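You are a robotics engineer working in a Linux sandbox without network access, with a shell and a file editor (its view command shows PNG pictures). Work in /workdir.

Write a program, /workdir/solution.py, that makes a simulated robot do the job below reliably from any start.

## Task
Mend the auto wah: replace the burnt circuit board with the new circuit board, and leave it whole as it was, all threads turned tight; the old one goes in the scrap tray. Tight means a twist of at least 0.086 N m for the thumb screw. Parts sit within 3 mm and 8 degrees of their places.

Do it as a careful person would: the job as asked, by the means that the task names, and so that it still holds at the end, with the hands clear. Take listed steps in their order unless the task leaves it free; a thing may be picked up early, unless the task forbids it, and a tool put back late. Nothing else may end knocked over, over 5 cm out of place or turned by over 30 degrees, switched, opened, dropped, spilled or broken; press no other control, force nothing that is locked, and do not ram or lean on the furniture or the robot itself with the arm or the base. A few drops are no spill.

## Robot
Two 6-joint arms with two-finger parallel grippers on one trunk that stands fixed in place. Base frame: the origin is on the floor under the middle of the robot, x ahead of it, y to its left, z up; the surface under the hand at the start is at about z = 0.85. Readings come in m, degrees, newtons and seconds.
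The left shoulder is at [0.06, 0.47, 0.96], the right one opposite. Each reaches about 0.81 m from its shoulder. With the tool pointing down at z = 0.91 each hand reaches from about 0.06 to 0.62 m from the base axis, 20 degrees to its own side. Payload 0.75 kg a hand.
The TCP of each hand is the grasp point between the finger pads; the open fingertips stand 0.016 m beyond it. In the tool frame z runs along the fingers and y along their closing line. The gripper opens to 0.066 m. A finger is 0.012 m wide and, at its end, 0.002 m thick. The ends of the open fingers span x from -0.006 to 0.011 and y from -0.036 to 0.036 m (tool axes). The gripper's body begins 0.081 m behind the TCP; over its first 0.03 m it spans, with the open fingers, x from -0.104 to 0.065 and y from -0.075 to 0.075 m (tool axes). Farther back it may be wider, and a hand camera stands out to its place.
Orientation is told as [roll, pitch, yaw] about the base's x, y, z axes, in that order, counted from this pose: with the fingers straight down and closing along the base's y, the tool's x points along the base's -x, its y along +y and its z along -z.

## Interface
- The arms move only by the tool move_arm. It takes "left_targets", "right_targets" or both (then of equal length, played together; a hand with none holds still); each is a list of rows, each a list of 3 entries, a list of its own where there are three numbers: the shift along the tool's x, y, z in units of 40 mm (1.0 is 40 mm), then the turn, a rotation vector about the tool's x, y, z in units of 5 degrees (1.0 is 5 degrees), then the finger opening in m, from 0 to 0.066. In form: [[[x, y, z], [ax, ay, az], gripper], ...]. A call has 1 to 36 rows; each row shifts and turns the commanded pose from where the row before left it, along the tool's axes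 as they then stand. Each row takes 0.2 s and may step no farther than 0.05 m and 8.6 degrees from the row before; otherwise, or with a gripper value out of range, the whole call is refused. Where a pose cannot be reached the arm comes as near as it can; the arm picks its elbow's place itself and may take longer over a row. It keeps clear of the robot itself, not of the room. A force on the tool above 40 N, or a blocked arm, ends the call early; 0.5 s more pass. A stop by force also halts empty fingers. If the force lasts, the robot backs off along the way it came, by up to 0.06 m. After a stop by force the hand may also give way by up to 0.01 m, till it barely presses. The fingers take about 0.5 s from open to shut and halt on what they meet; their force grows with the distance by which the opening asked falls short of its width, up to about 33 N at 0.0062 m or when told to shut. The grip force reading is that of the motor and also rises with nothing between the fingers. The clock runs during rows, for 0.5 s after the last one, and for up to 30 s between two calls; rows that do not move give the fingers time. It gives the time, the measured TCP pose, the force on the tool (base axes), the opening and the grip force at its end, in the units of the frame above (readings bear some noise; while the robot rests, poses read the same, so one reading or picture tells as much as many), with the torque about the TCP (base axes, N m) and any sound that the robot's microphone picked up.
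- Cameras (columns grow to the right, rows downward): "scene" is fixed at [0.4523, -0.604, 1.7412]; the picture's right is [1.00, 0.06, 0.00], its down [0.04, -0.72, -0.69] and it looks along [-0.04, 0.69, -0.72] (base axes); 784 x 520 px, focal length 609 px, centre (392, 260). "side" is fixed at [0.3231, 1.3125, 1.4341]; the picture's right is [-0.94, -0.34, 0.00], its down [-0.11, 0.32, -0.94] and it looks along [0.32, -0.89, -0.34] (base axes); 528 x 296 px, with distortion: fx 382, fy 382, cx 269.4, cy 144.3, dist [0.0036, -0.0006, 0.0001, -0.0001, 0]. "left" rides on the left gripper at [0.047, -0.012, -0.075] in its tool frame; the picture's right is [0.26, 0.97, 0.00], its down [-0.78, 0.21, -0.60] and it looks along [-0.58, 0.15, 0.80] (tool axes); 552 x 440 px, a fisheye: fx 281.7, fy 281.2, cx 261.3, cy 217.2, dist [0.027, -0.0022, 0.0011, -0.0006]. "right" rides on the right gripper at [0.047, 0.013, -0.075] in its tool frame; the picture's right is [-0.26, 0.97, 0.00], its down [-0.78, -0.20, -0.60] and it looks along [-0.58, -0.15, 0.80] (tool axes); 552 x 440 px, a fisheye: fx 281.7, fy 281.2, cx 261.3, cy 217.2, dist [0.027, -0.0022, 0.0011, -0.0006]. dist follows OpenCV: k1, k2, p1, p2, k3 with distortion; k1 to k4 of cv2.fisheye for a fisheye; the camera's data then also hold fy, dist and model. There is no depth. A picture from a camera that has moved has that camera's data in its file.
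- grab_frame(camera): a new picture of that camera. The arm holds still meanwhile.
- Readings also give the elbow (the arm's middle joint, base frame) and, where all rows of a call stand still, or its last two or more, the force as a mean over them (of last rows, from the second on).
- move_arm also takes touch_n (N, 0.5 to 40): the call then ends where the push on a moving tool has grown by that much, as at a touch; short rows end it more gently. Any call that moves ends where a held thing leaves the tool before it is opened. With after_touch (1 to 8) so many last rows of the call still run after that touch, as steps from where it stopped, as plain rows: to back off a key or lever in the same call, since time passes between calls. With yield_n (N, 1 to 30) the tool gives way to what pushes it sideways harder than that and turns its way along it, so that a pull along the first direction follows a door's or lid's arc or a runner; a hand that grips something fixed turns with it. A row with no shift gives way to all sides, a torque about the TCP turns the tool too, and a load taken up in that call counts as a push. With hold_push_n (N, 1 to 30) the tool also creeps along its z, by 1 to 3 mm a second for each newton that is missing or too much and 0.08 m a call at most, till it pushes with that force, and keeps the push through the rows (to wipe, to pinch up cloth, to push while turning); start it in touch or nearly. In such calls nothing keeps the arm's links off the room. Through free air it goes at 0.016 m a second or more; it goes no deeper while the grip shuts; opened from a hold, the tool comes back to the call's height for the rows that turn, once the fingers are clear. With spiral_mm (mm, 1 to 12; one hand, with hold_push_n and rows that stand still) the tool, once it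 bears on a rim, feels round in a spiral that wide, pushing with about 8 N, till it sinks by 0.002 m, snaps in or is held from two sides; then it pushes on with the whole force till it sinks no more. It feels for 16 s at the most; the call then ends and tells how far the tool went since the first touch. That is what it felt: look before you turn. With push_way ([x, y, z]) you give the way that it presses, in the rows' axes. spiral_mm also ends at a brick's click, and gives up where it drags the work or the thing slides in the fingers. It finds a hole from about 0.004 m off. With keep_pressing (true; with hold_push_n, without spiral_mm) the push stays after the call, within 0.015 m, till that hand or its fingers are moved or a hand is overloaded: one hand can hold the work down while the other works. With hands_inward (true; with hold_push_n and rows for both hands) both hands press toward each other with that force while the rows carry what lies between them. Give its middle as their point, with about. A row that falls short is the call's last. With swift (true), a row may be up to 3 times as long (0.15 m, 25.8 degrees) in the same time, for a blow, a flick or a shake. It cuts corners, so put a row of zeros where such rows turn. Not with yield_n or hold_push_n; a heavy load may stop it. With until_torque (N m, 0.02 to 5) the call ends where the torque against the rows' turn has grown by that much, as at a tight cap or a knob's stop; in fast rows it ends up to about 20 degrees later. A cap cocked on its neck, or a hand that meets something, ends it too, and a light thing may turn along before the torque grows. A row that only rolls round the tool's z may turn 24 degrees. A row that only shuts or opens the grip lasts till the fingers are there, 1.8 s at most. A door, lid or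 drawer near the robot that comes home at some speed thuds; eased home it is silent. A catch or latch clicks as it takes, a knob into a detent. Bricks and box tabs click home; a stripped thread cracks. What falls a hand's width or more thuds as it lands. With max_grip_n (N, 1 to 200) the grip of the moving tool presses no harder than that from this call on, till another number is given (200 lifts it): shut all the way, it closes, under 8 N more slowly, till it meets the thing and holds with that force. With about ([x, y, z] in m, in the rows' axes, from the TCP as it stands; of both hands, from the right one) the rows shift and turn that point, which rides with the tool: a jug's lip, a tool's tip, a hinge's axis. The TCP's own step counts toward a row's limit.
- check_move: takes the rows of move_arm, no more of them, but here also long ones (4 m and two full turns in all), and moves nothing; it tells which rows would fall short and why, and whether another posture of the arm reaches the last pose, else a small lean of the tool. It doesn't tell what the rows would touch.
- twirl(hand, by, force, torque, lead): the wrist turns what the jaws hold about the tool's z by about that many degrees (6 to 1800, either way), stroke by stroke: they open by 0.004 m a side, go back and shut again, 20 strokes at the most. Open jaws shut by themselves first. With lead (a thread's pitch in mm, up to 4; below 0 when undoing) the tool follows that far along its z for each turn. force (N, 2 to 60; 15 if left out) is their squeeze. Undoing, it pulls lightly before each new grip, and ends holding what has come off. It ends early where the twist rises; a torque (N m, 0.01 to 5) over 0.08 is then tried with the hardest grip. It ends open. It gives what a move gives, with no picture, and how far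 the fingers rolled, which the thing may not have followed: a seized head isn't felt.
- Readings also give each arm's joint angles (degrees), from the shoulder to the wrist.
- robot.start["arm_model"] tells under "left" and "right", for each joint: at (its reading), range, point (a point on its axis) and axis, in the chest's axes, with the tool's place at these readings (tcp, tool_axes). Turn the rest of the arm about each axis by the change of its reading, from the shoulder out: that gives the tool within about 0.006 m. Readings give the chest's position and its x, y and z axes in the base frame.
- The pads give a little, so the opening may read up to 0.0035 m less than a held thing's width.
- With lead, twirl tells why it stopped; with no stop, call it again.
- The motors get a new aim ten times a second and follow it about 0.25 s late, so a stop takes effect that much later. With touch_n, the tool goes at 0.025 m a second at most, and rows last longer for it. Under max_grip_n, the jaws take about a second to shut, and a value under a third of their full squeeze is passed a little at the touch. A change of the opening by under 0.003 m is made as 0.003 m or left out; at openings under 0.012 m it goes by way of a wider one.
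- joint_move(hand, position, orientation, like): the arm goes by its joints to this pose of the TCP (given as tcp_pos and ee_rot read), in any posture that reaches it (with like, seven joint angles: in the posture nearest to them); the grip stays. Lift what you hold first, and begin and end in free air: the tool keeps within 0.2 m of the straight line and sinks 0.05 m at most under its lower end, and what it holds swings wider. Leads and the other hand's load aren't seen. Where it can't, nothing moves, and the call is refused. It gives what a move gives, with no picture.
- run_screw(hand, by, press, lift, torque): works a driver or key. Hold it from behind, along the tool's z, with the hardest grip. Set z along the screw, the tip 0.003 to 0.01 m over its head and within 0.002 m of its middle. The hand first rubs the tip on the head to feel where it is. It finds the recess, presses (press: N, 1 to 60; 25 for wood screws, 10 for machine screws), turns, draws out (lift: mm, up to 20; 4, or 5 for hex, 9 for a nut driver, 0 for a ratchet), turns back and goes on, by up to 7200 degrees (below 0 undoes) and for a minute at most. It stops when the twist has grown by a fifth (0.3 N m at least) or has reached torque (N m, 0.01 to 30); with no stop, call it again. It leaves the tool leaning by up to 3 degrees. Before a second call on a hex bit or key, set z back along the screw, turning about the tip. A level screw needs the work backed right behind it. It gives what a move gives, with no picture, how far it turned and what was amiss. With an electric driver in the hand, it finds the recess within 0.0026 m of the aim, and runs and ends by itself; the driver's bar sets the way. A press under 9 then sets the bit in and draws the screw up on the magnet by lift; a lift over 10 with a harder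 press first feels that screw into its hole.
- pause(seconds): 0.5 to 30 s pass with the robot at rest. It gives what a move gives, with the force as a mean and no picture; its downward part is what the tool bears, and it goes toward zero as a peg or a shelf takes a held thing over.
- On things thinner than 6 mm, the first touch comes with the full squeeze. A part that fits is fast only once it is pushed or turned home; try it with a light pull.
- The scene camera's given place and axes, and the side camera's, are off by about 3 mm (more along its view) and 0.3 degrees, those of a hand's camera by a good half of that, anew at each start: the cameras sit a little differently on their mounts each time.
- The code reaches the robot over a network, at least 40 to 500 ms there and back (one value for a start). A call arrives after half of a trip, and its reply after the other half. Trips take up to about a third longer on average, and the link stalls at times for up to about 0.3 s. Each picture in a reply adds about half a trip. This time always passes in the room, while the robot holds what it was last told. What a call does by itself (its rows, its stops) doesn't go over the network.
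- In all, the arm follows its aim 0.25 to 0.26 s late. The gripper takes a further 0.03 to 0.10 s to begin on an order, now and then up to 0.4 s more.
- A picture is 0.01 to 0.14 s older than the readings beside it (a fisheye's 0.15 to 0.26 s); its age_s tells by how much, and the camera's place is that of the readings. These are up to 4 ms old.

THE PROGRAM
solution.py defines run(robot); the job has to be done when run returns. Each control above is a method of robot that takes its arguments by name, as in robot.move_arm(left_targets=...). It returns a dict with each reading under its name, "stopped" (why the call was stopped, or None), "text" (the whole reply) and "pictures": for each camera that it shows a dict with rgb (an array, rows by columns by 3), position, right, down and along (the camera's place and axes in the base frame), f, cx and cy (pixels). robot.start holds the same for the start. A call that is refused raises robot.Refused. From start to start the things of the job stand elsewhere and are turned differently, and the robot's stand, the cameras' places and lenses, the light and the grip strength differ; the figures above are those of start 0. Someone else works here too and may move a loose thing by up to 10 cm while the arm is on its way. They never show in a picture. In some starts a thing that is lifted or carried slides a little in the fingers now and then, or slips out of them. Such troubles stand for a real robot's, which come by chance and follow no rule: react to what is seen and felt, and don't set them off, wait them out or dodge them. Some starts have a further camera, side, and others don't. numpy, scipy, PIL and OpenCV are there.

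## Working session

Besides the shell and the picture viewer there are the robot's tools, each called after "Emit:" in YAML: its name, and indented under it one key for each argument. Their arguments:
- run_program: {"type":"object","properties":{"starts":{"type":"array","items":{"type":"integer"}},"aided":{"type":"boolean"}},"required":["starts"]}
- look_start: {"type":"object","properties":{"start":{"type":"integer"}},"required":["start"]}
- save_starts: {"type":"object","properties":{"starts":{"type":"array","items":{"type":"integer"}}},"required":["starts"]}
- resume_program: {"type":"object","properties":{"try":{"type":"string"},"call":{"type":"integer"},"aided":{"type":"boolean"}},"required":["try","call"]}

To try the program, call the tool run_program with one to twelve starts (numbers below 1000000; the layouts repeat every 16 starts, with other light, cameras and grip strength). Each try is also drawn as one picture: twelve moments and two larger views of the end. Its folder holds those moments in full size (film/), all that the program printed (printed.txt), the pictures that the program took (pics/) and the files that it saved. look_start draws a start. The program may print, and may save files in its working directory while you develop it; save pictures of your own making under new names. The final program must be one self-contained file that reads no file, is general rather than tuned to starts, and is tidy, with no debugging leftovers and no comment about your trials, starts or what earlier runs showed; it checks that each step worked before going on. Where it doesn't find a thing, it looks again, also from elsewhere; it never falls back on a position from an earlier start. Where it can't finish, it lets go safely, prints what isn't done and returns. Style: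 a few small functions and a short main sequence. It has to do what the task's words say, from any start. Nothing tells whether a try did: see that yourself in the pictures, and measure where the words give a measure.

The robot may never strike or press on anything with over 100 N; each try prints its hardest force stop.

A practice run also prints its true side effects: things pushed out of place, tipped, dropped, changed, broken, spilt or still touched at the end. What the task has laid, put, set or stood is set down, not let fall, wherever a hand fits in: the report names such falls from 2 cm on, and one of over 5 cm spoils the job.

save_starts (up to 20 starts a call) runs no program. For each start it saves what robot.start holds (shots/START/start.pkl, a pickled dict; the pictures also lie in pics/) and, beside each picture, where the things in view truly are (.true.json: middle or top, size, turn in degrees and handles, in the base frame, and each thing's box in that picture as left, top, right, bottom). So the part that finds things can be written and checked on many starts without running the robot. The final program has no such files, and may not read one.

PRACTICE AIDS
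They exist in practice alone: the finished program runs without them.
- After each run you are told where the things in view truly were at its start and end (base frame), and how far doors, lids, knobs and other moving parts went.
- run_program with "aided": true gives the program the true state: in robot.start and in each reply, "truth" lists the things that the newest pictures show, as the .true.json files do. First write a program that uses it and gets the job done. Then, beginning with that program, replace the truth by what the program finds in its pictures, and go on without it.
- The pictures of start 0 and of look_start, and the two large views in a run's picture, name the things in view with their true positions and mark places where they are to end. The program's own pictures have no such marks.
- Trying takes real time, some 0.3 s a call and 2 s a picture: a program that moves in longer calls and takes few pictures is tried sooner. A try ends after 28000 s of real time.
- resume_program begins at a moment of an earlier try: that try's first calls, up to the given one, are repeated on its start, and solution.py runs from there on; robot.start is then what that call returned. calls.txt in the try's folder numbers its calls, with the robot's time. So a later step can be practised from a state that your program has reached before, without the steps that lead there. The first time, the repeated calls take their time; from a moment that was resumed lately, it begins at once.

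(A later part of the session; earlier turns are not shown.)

View /workdir/dev/c.png

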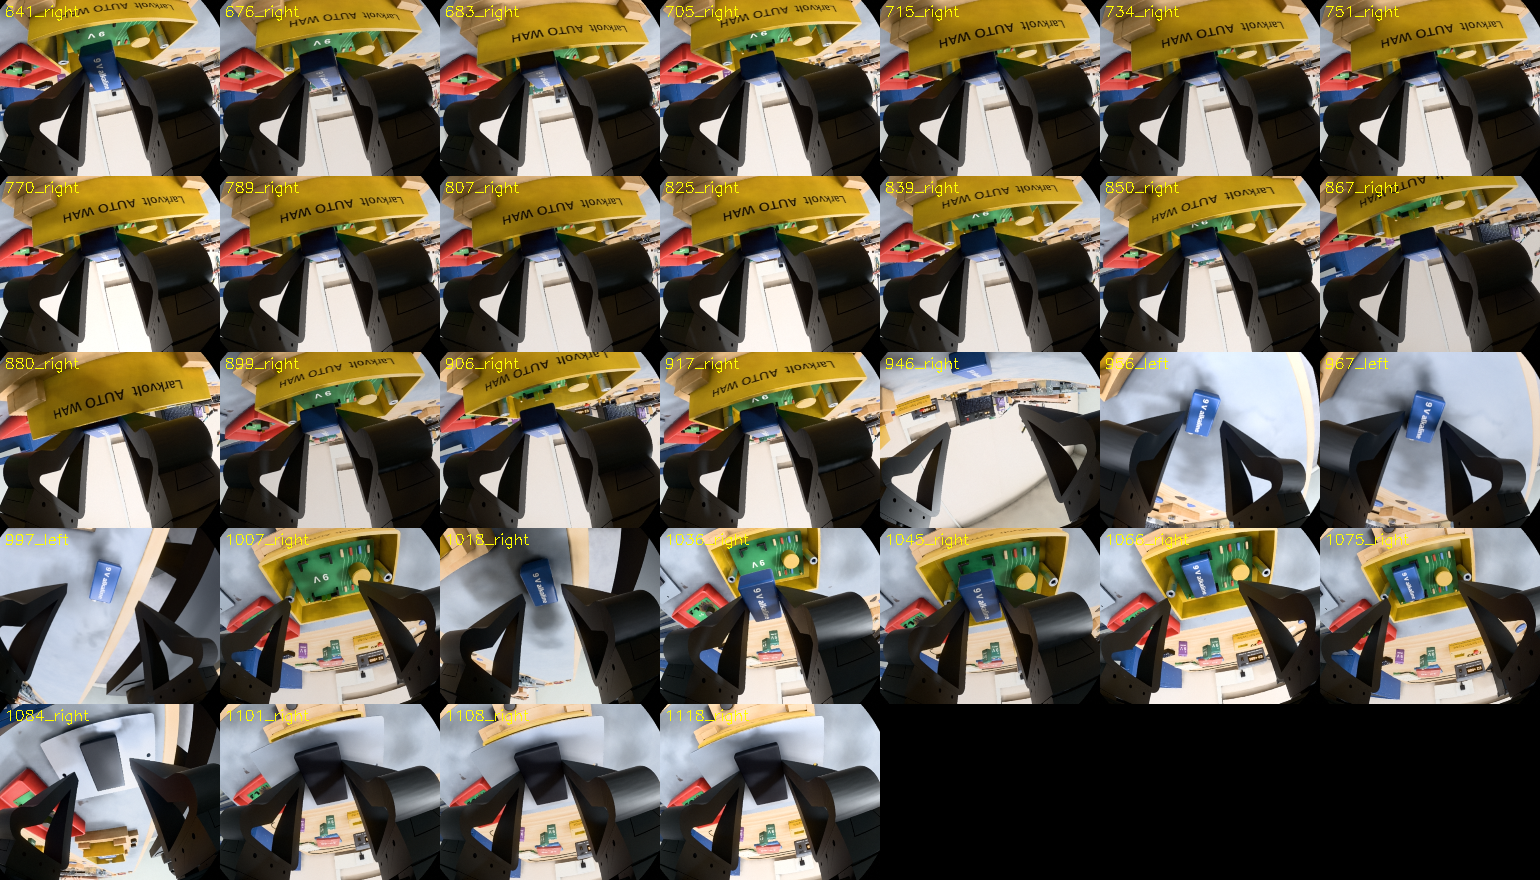

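```bash
cd /workdir && ls && cat mk.sh mkfinal.sh && wc -l src/*.py && cat src/f_moves.py
```

```text
__pycache__
dev
mk.sh
mkfinal.sh
pics
runs
shots
solution.py
src
src_old1
src_old2
src_old3
src_old4
src_old5
src_old6
src_old7
src_old8
start0
#!/bin/bash
# mk.sh [python line to append]
cd /workdir; cat src/[a-y]_*.py src/z_dev.py > solution.py; for l in "$@"; do echo "$l" >> solution.py; done; python3 -m py_compile solution.py
#!/bin/bash
cd /workdir; cat src/[a-y]_*.py | grep -v '# DEV$' > solution.py; python3 -m py_compile solution.py
  250 src/a_core.py
  166 src/b_track.py
   88 src/c_things.py
  228 src/d_hand.py
  191 src/e_bench.py
  202 src/f_moves.py
   89 src/g_job.py
  103 src/z_dev.py
 1317 total


# ---------------------------------------------------------------- picking and placing

# Where to aim, off a seat's middle and in thirds of its leeway, one time after another until a thing goes in.
OFFSETS = [(0, 0), (0, 0), (1, 0), (-1, 0), (0, 1), (0, -1), (1, 1), (-1, -1), (1, -1), (-1, 1), (2, 0), (-2, 0)]


def drawn_back(tool):
    """The pose from which the camera sees at travel height what it would see from tool."""
    return tool @ pose((0, 0, (TRAVEL - tool[2, 3]) / tool[2, 2]))


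def visit(bench, hand, thing, tool):
    """Fly over a thing, as for a pose of the tool, and look at it; if it isn't there, search for it."""
    bench.use(hand)
    hand.error = hand.anchor
    hand.fly(drawn_back(tool))
    spreads = bench.context(thing)
    if thing.root() is not bench.case:
        spreads[thing.root()] = spreads[thing.root()] + LYING
    if not bench.look(hand, spreads, search=40):
        missing = thing if any(other.seen for other in spreads) else thing.root()
        bench.find(missing, missing.world(), 0.13, hand)
        raise Trouble(f"the {missing.name} was not where it had been")


def hover(bench, hand, goal, thing):
    """Steer to goal(), which each picture of a thing makes more exact; tells whether that was seen."""
    for _ in range(3):
        hand.settle(goal())
        seen = bench.look(hand, bench.context(thing)) or bench.look(hand, bench.context(thing), search=10)
        if not seen or hand.is_at(goal(), 2.5 * MM):
            break
    return seen


def pick(bench, hand, thing, grip):
    def goal(height=0):
        return raised(thing.world() @ grip, height)

    hand.opening = thing.grip.opening
    hand.shift(goal(35 * MM))
    seen = hover(bench, hand, lambda: goal(22 * MM), thing)
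    if not (seen and hand.glide(goal(12 * MM)) and bench.look(hand, bench.context(thing))):
        raise Trouble(f"the {thing.name} has shifted")
    if not hand.glide(goal(), 3 * TOUCH):
        raise Trouble(f"the fingers don't get down to the {thing.name}")
    hand.grip(thing)
    thing.pass_to(hand)
    hand.shift(raised(hand.tool, 14 * MM), 3 * MM)
    hand.rise()


def pass_gate(bench, hand, seat, goal, gate, offset):
    """Take the held thing down past a height at which it can get caught; tells whether the way was free."""
    hand.glide(goal(gate + 11 * MM, offset))
    bench.look(hand, bench.context(seat.on))
    hand.glide(goal(gate + 2 * MM, offset))
    return hand.glide(goal(gate - 3.5 * MM, offset), TOUCH)


def insert(bench, hand, thing, seat, goal):
    """Lower the held thing until it is seen to sit; where it gets caught, lift it and aim a little aside."""
    for offset in np.array(OFFSETS) * seat.leeway / 3:
        hand.rise()
        hover(bench, hand, lambda: goal(seat.gates[0] + 22 * MM), seat.on)
        if not thing.seen:
            raise Trouble(f"the {thing.name} has slipped in the fingers")
        if all(pass_gate(bench, hand, seat, goal, gate, offset) for gate in seat.gates):
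            hand.touch_down()
            bench.look(hand, bench.context(seat.on))
            debug_print("   DOWN at", (-hand.miss(goal()) / U).round(1), seat.fits(thing))  # DEV
            if seat.fits(thing, seat.slide):
                return
        debug_print("   CAUGHT", thing.name, offset / MM, (-hand.miss(goal()) / U).round(1))  # DEV
        debug_truth(bench, thing)  # DEV
    raise Trouble(f"the {thing.name} doesn't go home")


def put(bench, hand, thing, seat, frame):
    """Set the held thing on a seat or on the mat, and see where it lies afterwards."""
    def goal(height=0, offset=(0, 0)):
        return pose((*offset, height)) @ (frame if seat is None else seat.on.world() @ frame) @ inv(thing.frame)

    hand.fly(goal())
    bench.look(hand, {})
    if seat:
        insert(bench, hand, thing, seat, goal)
    else:
        hand.settle(goal(22 * MM), 3 * MM)
        hand.glide(goal(8 * MM))
        hand.touch_down()
        debug_print("   DOWN at", (-hand.miss(goal()) / U).round(1))  # DEV
    hand.release(thing.grip.opening)
    thing.on, thing.frame = seat and seat.on, frame
    hand.shift(raised(hand.tool, 25 * MM), 5 * MM)
    hand.opening = WIDE
    hand.shift(raised(hand.tool, 10 * MM))
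    if not bench.look(hand, {**bench.context(thing), thing: seat.doubt if seat else LYING}, search=16):
        bench.find(thing, thing.world(), 0.13, hand)
    if seat and seat.fits(thing):
        thing.on, thing.frame = seat.on, frame
    debug_truth(bench, thing)  # DEV


def move(bench, thing, seat=None):
    """Take a thing one stage on its way to a seat, or to the mat; tells whether it got through that stage."""
    hand, grip, seat, frame = bench.plan(thing, seat)
    elsewhere = seat and seat.on.root() is not thing.root()
    if elsewhere:                           # the empty hand goes there first, to learn how its readings are off
        visit(bench, hand, seat.on, seat.on.world() @ frame @ grip)
        hover(bench, hand, lambda: raised(seat.on.world() @ frame @ grip, seat.gates[0] + 15 * MM), seat.on)
    error, planned = hand.error, thing.world()
    visit(bench, hand, thing, planned @ grip)
    if (abs(step_to(thing.world(), planned)) > spread(15, 15, 8, 8)).any():
        return False
    pick(bench, hand, thing, grip)
    if elsewhere:
        hand.error = error
    put(bench, hand, thing, seat, frame)
    return True


def bring(bench, thing, seat):
    return seat.holds(thing) or (move(bench, thing, seat) and seat.holds(thing))


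def let_go(bench):
    """After a mishap: set down what a hand still holds, or else note where it fell and free the fingers."""
    for hand in bench.hands:
        thing = bench.load(hand)
        if hand.opening and not thing:
            continue
        hand.wait()
        if thing and not hand.opening and abs(hand.gap - thing.grip.width) < 3 * MM:
            put(bench, hand, thing, *bench.place_for(hand, thing))
            continue
        if thing:
            thing.on, thing.frame = None, flat(*thing.world()[:2, 3], TABLE + thing.base, yaw_of(thing.world()))
        hand.release(min(hand.gap + 8 * MM, WIDE))
        hand.rise()
        if thing:
            bench.find(thing, thing.frame, 0.13, hand)


# ---------------------------------------------------------------- the thumb screws

def head_grip(screw, yaw, height=0):
    return upright(carry(screw.world(), (0, 0, 3.5 * MM + TIP + height)), yaw)


def go_to_screw(bench, screw):
    """Bring the nearer hand over a screw, with its fingers a little wider than the head."""
    hand = min(bench.hands, key=lambda h: norm(h.arm(head_grip(screw, 0))))
    visit(bench, hand, screw, head_grip(screw, 0))
    hand.opening = screw.grip.opening
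    if not hover(bench, hand, lambda: head_grip(screw, 0, 14 * MM), screw):
        raise Trouble("a thumb screw has shifted")
    return hand


def take_head(bench, hand, screw, roll):
    """Wind the wrist back to this angle and grip the head; tells how high that stands over its seat."""
    hand.wind(roll)
    if not hover(bench, hand, lambda: head_grip(screw, heading(hand.tool), 11 * MM), screw):
        raise Trouble("a thumb screw has shifted")
    hand.glide(head_grip(screw, heading(hand.tool)))
    hand.grip(screw)
    return screw.frame[2, 3] - SCREW_SEATS[0][2, 3]


def undo(bench, screw, heights):
    """Turn a screw back until it is just out of its thread; heights keeps where it stood before each stroke."""
    hand, rise = go_to_screw(bench, screw), PITCH * ROLL / np.pi
    while len(heights) < 14:
        height = take_head(bench, hand, screw, -ROLL)
        level, low = hand.tool[2, 3] + rise, raised(hand.aim, -5 * MM)
        hand.send([low, *hand.rolls(low, ROLL)])
        debug_reply(hand, "turned %.1f" % (height / MM))  # DEV
        heights.append(height)
        hand.glide(raised(hand.tool, level - hand.tool[2, 3]), 1.5 * TOUCH)     # an outstretched arm drifts up
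        hand.release(screw.grip.opening)
        seen = np.mean(heights[-3:]) - min(heights[0], 0) + 2 * rise
        if min(seen, len(heights) * rise) > THREAD:
            return True
    raise Trouble("a thumb screw doesn't come loose")


def tighten(bench, screw):
    """Turn a screw in until its head is down and, twice running, it withstands more twist than is asked for."""
    hand, refusals = go_to_screw(bench, screw), 0
    for twist in [0.15] * 13 + [0.11] * 5:  # fingers that slip on the head before the first still reach the second
        height = take_head(bench, hand, screw, ROLL)
        hand.send(hand.rolls(raised(hand.aim, -1.5 * MM), -ROLL, 9.5 * DEG), until_torque=twist)
        debug_reply(hand, "turned %.1f by %.0f" % (height / MM, (ROLL - hand.rolled(hand.tool)) / DEG))  # DEV
        refusals = refusals + 1 if height < THREAD / 2 and hand.rolled(hand.tool) > ROLL - 30 * DEG else 0
        hand.release(screw.grip.opening)
        if refusals == 2:
            debug_truth(bench, screw)  # DEV
            return True
    raise Trouble("a thumb screw doesn't get tight")
```

```bash
cd /workdir && cat src/g_job.py src/z_dev.py
```

```text
# ---------------------------------------------------------------- the job

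def survey(bench):
    """Find the pedal, the new board and the tray, and show the pedal to each hand that can work at it."""
    bench.find(bench.case, flat(0.38, 0.05, 0), 0.25)
    for thing in (bench.new, bench.tray):
        bench.find(thing, flat(0.38, bench.case.frame[1, 3] - 0.15, 0), 0.25)
    afar = bench.case.frame[:3, 3]
    view, doubt = upright(afar, 0), spread(15, 0, 0, 0.5)
    for hand in sorted(bench.hands, key=lambda h: norm(h.arm(view))):
        if np.isfinite(hand.strain(bench.case.frame @ bench.plate.grip.tools)).any():
            bench.use(hand)
            hand.fly(view)
            if not bench.look(hand, {bench.plate: FIXED, bench.case: doubt}, search=50):
                raise Trouble("the pedal was not recognised from close by")
            doubt = FIXED
    for thing in (bench.new, bench.tray):   # from afar they seemed off by as much as the pedal did
        thing.frame = pose(bench.case.frame[:3, 3] - afar) @ thing.frame
    return True


def open_pedal(bench):
    if not move(bench, bench.plate):
        return False
    bench.old.on, bench.old.frame = bench.case, BOARD_SEAT
    bench.battery.on, bench.battery.frame = bench.old, BATTERY_SEAT
    return True


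def steps(bench):
    """What to do, in order; each function tells whether it saw its step done."""
    in_tray = Seat(bench.tray, [flat(0, 0, TRAY_FLOOR, yaw * DEG) for yaw in (0, 15, -15, 90, -90, 180, 165, -165)],
                   [12], leeway=18)
    on_pins = Seat(bench.case, [BOARD_SEAT], [24, 8])
    in_pocket = Seat(bench.new, [BATTERY_SEAT], [6.5])
    on_case = Seat(bench.case, [np.eye(4)], [4.5])
    in_holes = [Seat(bench.plate, [raised(seat, THREAD)], [8], leeway=3.5, doubt=IN_HOLE) for seat in SCREW_SEATS]
    first, second = bench.screws
    return [
        ("find the things", survey),
        ("undo the first screw", undo, first, []),
        ("put the first screw in the rack", bring, first, first.home),
        ("undo the second screw", undo, second, []),
        ("put the second screw in the rack", bring, second, second.home),
        ("take off the back plate", open_pedal),
        ("take out the battery", move, bench.battery),
        ("take out the burnt board", move, bench.old, in_tray),
        ("fit the new board", bring, bench.new, on_pins),
        ("put the battery back", bring, bench.battery, in_pocket),
        ("put the back plate on", bring, bench.plate, on_case),
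        ("put the first screw back", bring, first, in_holes[0]),
        ("put the second screw back", bring, second, in_holes[1]),
        ("tighten the first screw", tighten, first),
        ("tighten the second screw", tighten, second),
        ("put the burnt board in the scrap tray", bring, bench.old, in_tray),
    ]


def attempt(bench, step, *things, tries=8):
    """Try a step until it is done, each time with empty hands."""
    for _ in range(tries):
        try:
            let_go(bench)
            if step(bench, *things):
                return True
        except (Trouble, bench.robot.Refused) as trouble:
            print(f"Setback: {trouble}.")
            debug_trouble(bench, trouble)  # DEV
    return False


def withdraw(bench):
    bench.use(None)
    return True


def run(robot):
    robot = Proxy(robot)  # DEV
    bench = Bench(robot)
    to_do = steps(bench)
    debug_resume(bench, to_do)  # DEV
    while to_do and attempt(bench, *to_do[0][1:]):
        to_do.pop(0)
        if debug_step(bench, to_do): break  # DEV
    attempt(bench, withdraw)
    print("Not done: " + ", ".join(step[0] for step in to_do) + "." if to_do else "The auto wah is mended.")
    debug_truth(bench)  # DEV


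import pickle, os, copy, sys
np.set_printoptions(precision=4, suppress=True, linewidth=200)
DBG = dict(n=0, quiet=False, last=None, call=0)
RESUME = None   # (run folder, call)
STOP = None
_Picture_init = Picture.__init__
def _init(self, data):
    _Picture_init(self, data); self.data = data
Picture.__init__ = _init
U = spread(1, 1, 1, 1)
def debug_print(*a):
    if DBG['quiet']: return
    if 'log' not in DBG: DBG['log'] = open('log.txt', 'w')
    print(*a, file=DBG['log'], flush=True)
def debug_reply(hand, tag):
    l = hand.reply; h = hand.side
    ex = [x for x in l['text'].split('\n') if not x.startswith(('left_', 'right_', 'chest', 'clock', 'left joints', 'right joints', 'stops so far'))]
    if ex or tag != 'send':
        debug_print('#%d' % DBG['call'], tag, h, 't=%.1f' % l['clock'], 'tool', hand.tool[:3, 3], l[h + '_ee_rot'], 'F', l[h + '_wrist_force'], 'T', l[h + '_ft_torque'], 'gap', l[h + '_finger_gap'], l[h + '_grip_force'], ' | '.join(ex))
def debug_miss(hand, goal, before, turns, slope, touching):
    debug_print('   miss', (hand.miss(goal) / U).round(1), 'bias', (hand.bias / U).round(1), 'touch' if touching else '')
    with open('moves.pkl', 'ab') as f:
        pickle.dump(dict(side=hand.side, call=DBG['call'], before=before, read=hand.read, aim=hand.aim, turns=turns, slope=slope, slope2=hand.jacobian(), touching=touching,
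                         bias=hand.bias.copy(), miss=hand.miss(goal), joints=hand.joints, shoulder=hand.shoulder, F=hand.reply[hand.side + '_wrist_force']), f)
def debug_glide(hand, trace, slack):
    debug_print('   glide' + ('!' if slack < 0.012 else ''), ' '.join('%.1f,%.1f,%.1f/%.1f' % (*(m[:3] / MM), lag / MM) for m, lag in trace), 'rot', (trace[-1][0][3:] / DEG).round(1))
def _state(bench):
    ids = {x: k for k, x in enumerate(bench.things + bench.hands)}
    return dict(things=[(ids.get(t.on), t.frame) for t in bench.things], passed=[t.passed for t in bench.things],
                hands=[{k: v for k, v in vars(h).items() if k not in ('robot', 'rest')} for h in bench.hands])
def _restore(bench, state):
    every = bench.things + bench.hands
    for t, (on, frame) in zip(bench.things, state['things']): t.on, t.frame = None if on is None else every[on], frame
    for t, f in zip(bench.things, state.get('passed', ())): t.passed = f
    for h, d in zip(bench.hands, state['hands']): vars(h).update(d)
def debug_shot(hand, picture, spreads=(), search=0, tag=''):
    bench = DBG['bench']
    d = dict(pic=_pack(dict(pictures=dict(p=picture.data)))['pictures']['p'], cam=hand.side, tag=tag or DBG.get('step', ''), state=_state(bench),
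             spreads=[(bench.things.index(t), s) for t, s in dict(spreads).items()], truth=DBG.get('truth'), search=search, call=DBG['call'])
    DBG['last'] = d; DBG['lastpic'] = picture; DBG['dump'] = bool(spreads)
    DBG['n'] += 1; pickle.dump(d, open('shot%03d.pkl' % DBG['n'], 'wb'))
    if not spreads: debug_print('   SHOT', DBG['n'], '#%d' % DBG['call'], hand.side)
def debug_fit(picture, edges, close):
    picture.fit = [(e[2], e[5], c) for e, c in zip(edges, close)]
    if DBG.get('lastpic') is picture:
        DBG['last']['fit'] = picture.fit
        pickle.dump(DBG['last'], open('shot%03d.pkl' % DBG['n'], 'wb'))
def _show(t):
    f = t.frame
    if isinstance(t.on, Hand): f = pose(turn=POINT_DOWN) @ f
    r = Rotation.from_matrix(f[:3, :3]).as_euler('xyz', degrees=True)
    return '%s %.2f %s %s' % (t.name.split()[-1], t.match, (f[:3, 3] / MM).round(1).tolist(), r.round(1).tolist())
def debug_look(hand, spreads):
    debug_print('   LOOK', DBG['n'], '#%d' % DBG['call'], hand.side, (hand.error / U).round(1), ' | '.join(_show(t) for t in spreads))
def debug_plan(bench, thing, hand, grip, goal, cost):
    g = thing.grip.tools[grip]
    debug_print('   PLAN', thing.name, bench.hands[hand].side, 'yaw', round(heading(g) / DEG), 'lean', round(np.arcsin((spin((0, 0, -heading(g))) @ g[:3, 2])[0]) / DEG),
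                'to', goal[0] and goal[0].on.name, goal[1][:3, 3], round(yaw_of(goal[1]) / DEG), 'cost %.2f' % cost)
def debug_truth(bench, thing=None):
    if 'truth' not in bench.robot.start: return
    for t in bench.robot.grab_frame(camera='scene')['truth']:
        names = ('board', 'blue batt', 'plate', 'screw', 'pedal case', 'scrap') if thing is None else (thing.name.split()[0].replace('battery', 'blue batt'), 'pedal case')
        if any(n in t['name'] for n in names) and 'centre' in t:
            debug_print('   TRUE', t['name'], t['centre'], t['yaw'], t['tilt'], t['foot_top_z'])
def debug_step(bench, to_do):
    DBG['step'] = to_do[0][0] if to_do else 'end'
    clock = max(h.reply['clock'] for h in bench.hands)
    debug_print('=== STEP', DBG['step'], '#%d' % DBG['call'], 't=%.0f' % clock)
    pickle.dump((len(to_do), DBG['n'], _state(bench)), open('ckpt%04d.pkl' % DBG['call'], 'wb'))
    DBG['to_do'] = to_do
    return STOP is not None and STOP in DBG['step']
def debug_trouble(bench, trouble):
    debug_print('!!! TROUBLE', trouble, '#%d' % DBG['call'], 't=%.0f' % max(h.reply['clock'] for h in bench.hands))
    debug_truth(bench)
    if 'to_do' in DBG: pickle.dump((len(DBG['to_do']), DBG['n'], _state(bench)), open('ckpt%04d.pkl' % DBG['call'], 'wb'))
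    DBG['troubles'] = DBG.get('troubles', 0) + 1
    if DBG['troubles'] > MAX_TROUBLES: raise SystemError('too many troubles')
MAX_TROUBLES = 8
def debug_resume(bench, to_do):
    DBG['bench'] = bench
    if RESUME:
        left, DBG['n'], state = pickle.load(open('/workdir/runs/%s/ckpt%04d.pkl' % RESUME, 'rb'))
        _restore(bench, state); del to_do[:len(to_do) - left]; DBG['call'] = RESUME[1]
    DBG['to_do'] = to_do
def _pack(r):
    r = dict(r)
    if r.get('pictures'):
        r['pictures'] = {c: {**p, 'rgb': cv2.imencode('.png', p['rgb'])[1]} for c, p in r['pictures'].items()}
    return r
class Proxy:
    def __init__(self, robot):
        self.robot = robot; self.Refused = robot.Refused
        self.start = pickle.load(open('/workdir/runs/%s/start.pkl' % RESUME[0], 'rb')) if RESUME else robot.start
        pickle.dump(self.start, open('start.pkl', 'wb'))
    def __getattr__(self, name):
        def call(**k):
            DBG['call'] += 1
            r = getattr(self.robot, name)(**k)
            if r.get('truth'): DBG['truth'] = r['truth']
            return r
        return call
```

```bash
cd /workdir && cat src/d_hand.py src/e_bench.py
```

```text
# ---------------------------------------------------------------- the hands

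PLAY = np.array([0.20, 0.68, 0.40, 0.21, 0.19, 0.20]) * DEG     # how far each joint trails its aim
COARSE = np.array([0.3, 0, 0.4, 0, 0, 0]) * DEG                 # smaller turns of these are left to the wrist
FOCUS = pose((0, 0, 20 * MM))                                   # the point of the tool that is steered
WRIST = 0.2                                                     # behind the TCP
REACH = 0.598                                                   # from shoulder to wrist
ROLL = 165 * DEG                                                # of the last joint, either way
TRAVEL = RIM + 66 * MM                                          # TCP height at which a held thing clears all others
TOUCH = 4.5 * MM                                                # a hand that trails by this much more is held up


def upright(place, yaw):
    return flat(*place, yaw) @ pose(turn=POINT_DOWN)


def heading(tool):
    _, _, z, w = Rotation.from_matrix(tool[:3, :3] @ POINT_DOWN).as_quat()
    return 2 * np.arctan2(z, w)


def azimuth(vectors):
    return np.arctan2(vectors[..., 1], vectors[..., 0])


class Hand:
    """One arm. It takes true poses; error is what its readings are off by, sag what they trail the aim by."""

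    def __init__(self, robot, side):
        self.robot, self.side = robot, side
        self.model = robot.start["arm_model"][side]
        self.shoulder = np.add(self.model["point"][1], robot.start["chest position"])
        self.error, self.bias = np.zeros(6), np.zeros(6)
        self.anchor = self.error            # the error as last seen at the pedal
        self.note(robot.start)
        self.aim, self.opening = upright(nudged(self.read, self.sag(self.read))[:3, 3].round(4), 0), WIDE
        self.mount_fit = -1
        self.calibrate(Picture(robot.start["pictures"][side]))
        self.rest = upright(self.shoulder * (1, 0.9, 1) + (0.24, 0, 0.11), 0)

    def note(self, reply):
        self.reply = reply
        turn = Rotation.from_euler("xyz", reply[self.side + "_ee_rot"], degrees=True).as_matrix()
        self.read = pose(reply[self.side + "_tcp_pos"], turn @ POINT_DOWN)
        self.gap = reply[self.side + "_finger_gap"]
        self.joints = np.array(reply[self.side + "_joint angles"]) * DEG

    def calibrate(self, picture):
        mount, fit = calibrate_mount(picture, inv(self.read) @ picture.frame, self.gap)
        debug_print("   mount", self.side, mount[:3, 3], fit)  # DEV
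        if fit > self.mount_fit:
            self.mount, self.mount_fit = mount, fit

    @property
    def tool(self):
        return nudged(self.read, self.error)

    frame = tool

    def world(self, assumed=()):
        return assumed[self] if self in assumed else self.tool

    def jacobian(self, offset=np.zeros(3)):
        frame, axes, points = np.eye(4), [], []
        for axis, point, at, angle in zip(self.model["axis"], self.model["point"], self.model["at"], self.joints):
            if any(axis):
                axes.append(frame[:3, :3] @ axis)
                points.append(carry(frame, point))
                frame = frame @ pose(point, spin(np.multiply(axis, angle - at * DEG))) @ pose(np.negative(point))
        return np.c_[np.cross(axes, carry(frame, self.model["tcp"]) + offset - np.array(points)), axes].T

    def arm(self, tools):
        """From the shoulder to the wrist, for poses of the tool."""
        return tools[..., :3, 3] - self.error[:3] - WRIST * tools[..., :3, 2] @ spin(self.error[3:]) - self.shoulder

    def sag(self, tool):
        """The arm's weight bends it the more the farther it reaches; bias is the part that was learnt."""
        x, y, _ = tool[:3, 3] - self.shoulder
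        return self.bias + (0, 0, 20 * MM * (x * x + y * y), 2.2 * DEG * y, -2.2 * DEG * x, 0)

    def rolled(self, tool):
        """The angle of the last joint for a pose of the tool."""
        return wrap(heading(tool) - self.error[5] - azimuth(self.arm(tool)))

    def strain(self, tools):
        """How awkward it is to work at these level poses and just over them; infinite where it can't be done."""
        arm = self.arm(tools)
        stretch = norm(arm + (0, 0, 35 * MM), axis=-1)
        roll = wrap(azimuth(tools[..., :3, 1]) - np.pi / 2 - self.error[5] - azimuth(arm))
        possible = (stretch < REACH) & (stretch > 0.34) & (abs(roll) < ROLL)
        return np.where(possible, 2 * np.maximum(1 - (REACH - stretch) / (30 * MM), 0) ** 2, np.inf)

    def reachable(self, goal):
        """The goal, leant outward as far as the arm's length needs."""
        for _ in range(4):
            arm = self.arm(goal)
            lean = np.cross(goal[:3, 2], unit(arm)) * max(norm(arm) - REACH, 0) / WRIST
            goal = nudged(goal @ FOCUS, np.r_[0, 0, 0, lean]) @ inv(FOCUS)
        return goal

    def miss(self, goal):
        return step_to(goal @ FOCUS, self.tool @ FOCUS)

    def is_at(self, goal, margin):
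        miss = self.miss(self.reachable(goal))
        return max(norm(miss[:2]), abs(miss[2]) / 3, norm(miss[3:]) * 0.08) < margin

    def send(self, aims, **options):
        """Move through these aims, which the robot keeps on a grid of 0.1 mm; a number sets the fingers."""
        for first in range(0, len(aims), 36):
            rows, last, opening = [], self.aim, self.opening
            for aim in aims[first:first + 36]:
                if np.isscalar(aim):
                    aim, opening = last, aim
                aim, axes = pose(aim[:3, 3].round(4), aim[:3, :3]), last[:3, :3]
                step, last = step_to(aim, last), aim
                rows.append([list(step[:3] @ axes / 0.04), list(step[3:] @ axes / (5 * DEG)), opening])
            self.note(self.robot.move_arm(**{self.side + "_targets": rows}, **options))
            self.aim, self.opening = last, opening
            debug_reply(self, "send")  # DEV
            if self.reply["stopped"]:
                self.aim = pose(self.read[:3, 3].round(4), self.read[:3, :3])
                if "until_torque" not in options or "torque" not in self.reply["stopped"]:
                    raise Trouble(f"the {self.side} hand was stopped: {self.reply['stopped']}")
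                return

    def shift(self, goal, pace=15 * MM):
        """Move straight to a pose, leading each joint by its play, and learn the bias from the outcome."""
        goal, before, slope = self.reachable(goal), self.read, self.jacobian()
        weighed = self.jacobian(self.tool[:3, 2] * FOCUS[2, 3]) / spread(0.2, 0.6, 1, 0.2)[:, None]
        wanted = self.miss(goal) / spread(0.2, 0.6, 1, 0.2)
        used = abs(np.linalg.solve(weighed, wanted)) >= COARSE
        turns = np.linalg.lstsq(weighed * used, wanted, rcond=None)[0]
        lead = PLAY * np.sign(turns) * (abs(turns) > 0.06 * DEG)
        step = step_to(goal, self.tool) if used.all() or max(abs(turns)) > 5 * DEG else slope @ turns
        self.send(line(self.aim, nudged(before, step + slope @ lead + self.sag(goal)), pace))
        limit = spread(4, 6, 1.2, 1.2)
        short = (step - step_to(self.read, before)).clip(-limit, limit)
        self.bias = (self.bias + short * (0.25 + 0.5 * abs(short) / limit)).clip(-1.5 * limit, 1.5 * limit)
        debug_miss(self, goal, before, turns, slope, False)  # DEV

    def settle(self, goal, margin=2 * MM):
        for _ in range(3):
            if not self.is_at(goal, margin):
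                self.shift(goal)

    def glide(self, goal, slack=18 * MM):
        """Sink to a pose by small shifts, since joints that keep turning one way have no play.

        Tells whether the hand got there without falling behind its aim by more than slack."""
        limit = self.read[2, 3] - self.aim[2, 3] + slack
        trace = []  # DEV
        while (miss := self.miss(goal))[2] < -0.8 * MM and self.read[2, 3] - self.aim[2, 3] < limit:
            trace.append((miss, self.read[2, 3] - self.aim[2, 3] - limit + slack))  # DEV
            aside = miss[:2] / max(norm(miss[:2]) / MM, 1) * (norm(miss[:2]) > 0.3 * MM)
            turn = np.clip(miss[5], -0.4 * DEG, 0.4 * DEG) * (abs(miss[5]) > 0.3 * DEG)
            self.send([nudged(self.aim, np.r_[aside, max(miss[2], -slack / 2, -3 * MM), 0, 0, turn])])
            limit += max(aside @ unit(self.arm(goal)[:2]), 0) / 2   # reaching out lifts a shoulder that sticks
        debug_glide(self, trace + [(miss, self.read[2, 3] - self.aim[2, 3] - limit + slack)], slack)  # DEV
        return miss[2] >= -0.8 * MM

    def touch_down(self):
        self.glide(raised(self.tool, -20 * MM), 1.2 * TOUCH)

    def rise(self):
        """Straight up out of the work, then on to the travel height."""
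        for height in (25 * MM, 1):
            room = TRAVEL - self.tool[2, 3]
            if room > 4 * MM:
                self.shift(raised(self.tool, min(height, room)), 8 * MM)

    def fly(self, goal):
        """Go to a pose over the goal at travel height or above, by a way that the wrist's roll allows."""
        self.rise()
        self.opening = WIDE if self.opening else 0
        goal = self.reachable(raised(goal, max(TRAVEL - goal[2, 3], 0)))
        ends = []
        for tool in (nudged(self.aim, self.error - self.sag(self.aim)), goal):
            yaw = azimuth(self.arm(tool)) + self.rolled(tool) + self.error[5]
            tilt = Rotation.from_matrix(spin((0, 0, -yaw)) @ tool[:3, :3] @ POINT_DOWN).as_rotvec()
            ends.append(np.r_[carry(tool, (0, 0, -WRIST))[:2], tool[2, 3], yaw, tilt])
        way = ends[1] - ends[0]
        count = int(max(norm(way[:3]) / (25 * MM), (abs(way[3]) + norm(way[4:])) / (7 * DEG))) + 2
        aims = [self.aim]
        for x, y, z, yaw, *tilt in np.linspace(*ends, count + 1)[1:]:
            turn = spin((0, 0, yaw)) @ spin(tilt) @ POINT_DOWN
            tool = self.reachable(pose((x + WRIST * turn[0, 2], y + WRIST * turn[1, 2], z), turn))
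            aims += line(aims[-1], nudged(tool, self.sag(tool) - self.error), 45 * MM)
        self.send(aims[1:])

    def park(self):
        if not self.is_at(self.rest, 20 * MM):
            self.fly(self.rest)

    def grip(self, thing):
        self.send([0, 0])
        debug_reply(self, "gripped")  # DEV
        if abs(self.gap - thing.grip.width) > 2 * MM:
            raise Trouble(f"the grip on the {thing.name} failed")

    def release(self, opening):
        """Take the load off the joints and open the fingers."""
        self.send(line(self.aim, nudged(self.read, self.sag(self.read)), 10 * MM) + [opening, opening])

    def rolls(self, aim, angle, pace=23 * DEG):
        """Aims that turn the last joint to an angle."""
        turn = self.rolled(self.tool) - angle
        count = int(abs(turn) / pace) + 1
        return [aim @ flat(0, 0, 0, turn * (k + 1) / count) for k in range(count)]

    def wind(self, angle):
        """Hop up, turn the last joint to an angle there, and begin to sink again."""
        hop = line(self.aim, raised(self.aim, 18 * MM), 10 * MM)
        turns = self.rolls(hop[-1], angle)
        self.send(hop + turns + [raised(turns[-1], -8 * MM)])

    def wait(self):
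        self.note(self.robot.pause(seconds=0.5))

    def picture(self):
        self.wait()
        picture = Picture(self.robot.grab_frame(camera=self.side)["pictures"][self.side])
        if self.mount_fit < 0.85 and self.gap > WIDE - MM:
            self.calibrate(picture)
        picture.hidden = finger_mask(picture, self.mount, self.gap)
        return picture


# ---------------------------------------------------------------- what is where

LYING = spread(15, 0, 0, 10)
ASKEW = spread(0, 2, 4, 0)
SEATED = spread(0.7, 0, 0, 0.7)
HELD = spread(1, 1, 1.5, 2)
UNSURE = spread(3, 3, 4, 4)
THREADED = spread(0.1, 2, 0, 0)
IN_HOLE = spread(0.5, 3, 0, 0)
FIRST_GUESSES = [(0, 0, z * MM, x * DEG, y * DEG, 0) for z in (0, 4, -4) for x in (0, 4, -4) for y in (0, 4, -4)]
PERCHES = np.array([0, 12, 35, 58]) * MM    # heights over the table at which a fallen thing may rest


class Seat:
    """The poses that a thing may take on another, and the heights over them at which it can get caught."""

    def __init__(self, on, frames, gates, leeway=2.0, slide=0.0, doubt=UNSURE):
        self.on, self.frames, self.gates, self.leeway = on, np.array(frames), np.array(gates) * MM, leeway * MM
        self.doubt = doubt                  # how unsure a thing's pose is when it has been let go there
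        self.slide = slide * MM             # how far a thing may slide home by itself, if the fingers can't follow

    def fits(self, thing, slide=0.0):
        steps = np.array([step_to(thing.world(), frame) for frame in self.on.world() @ self.frames])
        return (abs(steps) < self.leeway * np.array([1, 1, 0.8, 26, 26, 30]) + (0, 0, slide, 0, 0, 0)).all(1).any()

    def holds(self, thing):
        return thing.on is self.on and self.fits(thing)


class Bench:
    """The hands and the things, as far as they are known."""

    def __init__(self, robot):
        self.robot = robot
        self.hands = [Hand(robot, "left"), Hand(robot, "right")]
        self.case, self.plate, self.tray, self.battery = make_case(), make_plate(), make_tray(), make_battery()
        self.old, self.new = make_board("burnt board", "any"), make_board("new board", "yellow")
        self.old.twin, self.new.twin = self.new, self.old
        self.screws = [make_screw(), make_screw()]
        self.screws[0].twin, self.screws[1].twin = self.screws[::-1]
        self.rack = make_rack()
        self.things = [self.case, self.plate, self.tray, self.battery, self.old, self.new, *self.screws, self.rack]
        self.rack.on, self.rack.frame = self.case, RACK_PLACE
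        self.plate.on, self.plate.frame = self.case, np.eye(4)
        for screw, seat, hole in zip(self.screws, SCREW_SEATS, RACK_SEATS):
            screw.on, screw.frame, screw.home = self.plate, seat, Seat(self.rack, [hole], [13], leeway=4, slide=4)

    def known(self):
        return [thing for thing in self.things if thing.frame is not None and thing.root().frame is not None]

    def load(self, hand):
        return next((thing for thing in self.things if thing.on is hand), None)

    def context(self, thing):
        """What to look at in order to place a thing, and how unsure each is."""
        if thing is self.case and self.plate.on is not None:
            return {self.plate: FIXED} if self.plate.on is thing else {}
        if thing is self.rack:
            return {thing: spread(1.5, 0, 0, 1), **self.context(self.case)}
        if thing in self.screws and thing.on is self.plate:
            return {thing: THREADED, self.plate: FIXED}
        if thing.on is None or thing is self.plate:
            return {thing: FIXED if thing.frame[2, 2] > np.cos(DEG) else ASKEW}
        return {thing: SEATED, **self.context(thing.on)}

    def check_load(self, hand, picture):
        """Fit the pose of what the hand holds; it may have slid or swung in the fingers."""
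        thing, fits = self.load(hand), []
        held, as_before = thing.frame, np.clip(0.95 * thing.match, thing.enough, 0.8)
        swings = (0, 10, -10, 20, -20, 30, -30) if thing.turns_show else (0,)
        for swing, doubt, search in ((0, HELD, 0), *((swing, UNSURE, 24) for swing in swings)):
            thing.frame = FOCUS @ pose(turn=spin((0, swing * DEG, 0))) @ inv(FOCUS) @ thing.passed
            frame = track(picture, hand, hand.mount, {hand: FIXED, thing: doubt}, self.known(), search)[thing]
            fits.append((thing.match, frame))
            if thing.match > as_before:
                break
        good = 0.95 * max(match for match, _ in fits)
        thing.match, frame = next(fit for fit in fits if fit[0] >= good)
        thing.frame = frame if thing.seen else held
        if (abs(step_to(thing.frame, thing.passed)) > 2 * HELD).any():
            thing.passed = thing.frame
        debug_print("   load", _show(thing), [round(float(m), 2) for m, _ in fits])  # DEV

    def look(self, hand, spreads, search=0):
        """Correct the poses of the hand, its load and the things by a picture; tells whether the first was seen."""
        picture = hand.picture()
        debug_shot(hand, picture, spreads, search)  # DEV
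        if self.load(hand):
            self.check_load(hand, picture)
        if not spreads:
            return True

        def fit(error, doubt):
            hand.error = error
            poses = track(picture, hand, hand.mount, {hand: doubt, **spreads}, self.known(), search)
            return next(iter(spreads)).match, step_to(poses[hand], hand.read), poses

        if not hand.anchor.any():           # a hand's first look: its readings may be off by much
            _, hand.error, _ = max((fit(guess, UNSURE) for guess in FIRST_GUESSES), key=lambda found: found[0])
        _, error, poses = fit(hand.error, spread(3, 2, 0.5, 2) if search else spread(1.5, 1.5, 0.25, 0.5))
        for thing in [thing for thing in spreads if thing.seen]:
            hand.error = error
            if thing.root() is self.case or not hand.anchor.any():
                hand.anchor = hand.error
            while thing:
                thing.frame, thing = poses.get(thing, thing.frame), thing.on
        debug_look(hand, spreads)  # DEV
        return next(iter(spreads)).seen

    def use(self, hand):
        for other in self.hands:
            if other is not hand:
                other.park()

    def views(self, near, hand):
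        """Pictures of a place with their cameras' poses: the scene camera's first, unless a hand is there already."""
        offsets = [(0, 0), (-0.06, 0.08), (-0.06, -0.08), (0.04, 0.16), (0.04, -0.16)]
        for offset in offsets + [None] if hand else [None] + offsets:
            if offset is None:
                picture = Picture(self.robot.grab_frame(camera="scene")["pictures"]["scene"])
                yield picture, picture.frame
            else:
                view = upright((*near[:2, 3] + offset - (0.04, 0), TABLE + 0.2), 0)
                eye = min(self.hands, key=lambda h: norm(h.arm(view)) - 0.1 * (h is hand))
                self.use(eye)
                eye.fly(view)
                picture = eye.picture()
                debug_shot(eye, picture, {}, 0)  # DEV
                yield picture, eye.tool @ eye.mount

    def find(self, thing, near, span, hand=None):
        """Search for a thing round a place, from one view after another."""
        others = [other for other in self.known() if other is not thing and other.root() is not thing]
        face = make_lid() if thing is self.case is self.plate.on else thing
        near = flat(*near[:2, 3], RIM if thing is self.case else TABLE + thing.base, yaw_of(near))
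        for picture, camera in self.views(near, hand):
            heights = PERCHES if hand and thing.grip and picture.fisheye is not None else (0,)
            if search_for(picture, camera, face, near, span, others, heights):
                thing.on, thing.frame = None, face.frame
                return
        raise Trouble(f"the {face.name} was not found")

    def free_spots(self, thing):
        """Poses on the mat where the thing has room, and a cost for each."""
        centre = self.case.world()[:3, 3]
        xs, ys = (centre[k] + np.arange(*MAT[:, k], 15 * MM) for k in (0, 1))
        spots = np.array([flat(0, 0, TABLE + thing.base, yaw * DEG) for yaw in range(0, 360, 30)])
        spots = np.repeat(spots[None], len(xs) * len(ys), 0)
        spots[..., :2, 3] = np.stack(np.meshgrid(xs, ys), -1).reshape(-1, 1, 2)
        spots = spots.reshape(-1, 4, 4)
        grid = np.stack(np.meshgrid(*np.linspace(-thing.size / 2, thing.size / 2, 6).T, [0], [1]), -1).reshape(-1, 4)
        points = (spots @ grid.T).transpose(0, 2, 1)[..., :3]
        inside = np.minimum(points[..., :2] - centre[:2] - MAT[0], centre[:2] + MAT[1] - points[..., :2])
        room = inside.min((1, 2)) + 0.01
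        for other in self.known():
            if other.on is None and other is not thing:
                outside = abs(carry(inv(other.frame), points)[..., :2]) - other.size / 2
                room = np.minimum(room, outside.max(2).min(1))
        costs = 2 * norm(spots[:, :2, 3] - centre[:2], axis=1) + 20 * np.maximum(0.03 - room, 0)
        costs += 0.1 * abs(wrap(azimuth(spots[:, :3, 0]) - yaw_of(thing.world())))
        return spots[room > 0.01], costs[room > 0.01]

    def place_for(self, hand, thing):
        """The best seat, if any, and pose at which to set aside what the hand holds."""
        if thing.home:
            return thing.home, thing.home.frames[0]
        spots, costs = self.free_spots(thing)
        return None, spots[np.argmin(costs + np.minimum(hand.strain(spots @ inv(thing.frame)), 9))]

    def plan(self, thing, seat):
        """The hand, its grip, and the goal: on the seat, or on the mat if there is none or no hand gets there."""
        def strains(frames):
            return np.array([hand.strain(frames[:, None] @ thing.grip.tools) for hand in self.hands])

        spots, costs = self.free_spots(thing)
        goals, ends = [(None, spot) for spot in spots], strains(spots)
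        if seat:
            finals = strains(seat.on.world() @ seat.frames)
            onward = (ends + thing.grip.costs + finals.min(1, keepdims=True)).min((0, 2))
            costs = costs + np.minimum(onward, 9) + (np.inf if thing.home else 2)
            if thing.home or norm(step_to(thing.world(), seat.on.world())[:2]) > 0.09:
                goals += [(seat, frame) for frame in seat.frames]
                ends, costs = np.hstack([ends, finals]), np.r_[costs, np.zeros(len(seat.frames))]
        total = strains(thing.world()[None]) + thing.grip.costs + ends + costs[:, None]
        hand, goal, grip = np.unravel_index(np.argmin(total), total.shape)
        if np.isinf(total.min()):
            raise Trouble(f"no hand can move the {thing.name}")
        debug_plan(self, thing, hand, grip, goals[goal], total.min())  # DEV
        return self.hands[hand], thing.grip.tools[grip], *goals[goal]
```

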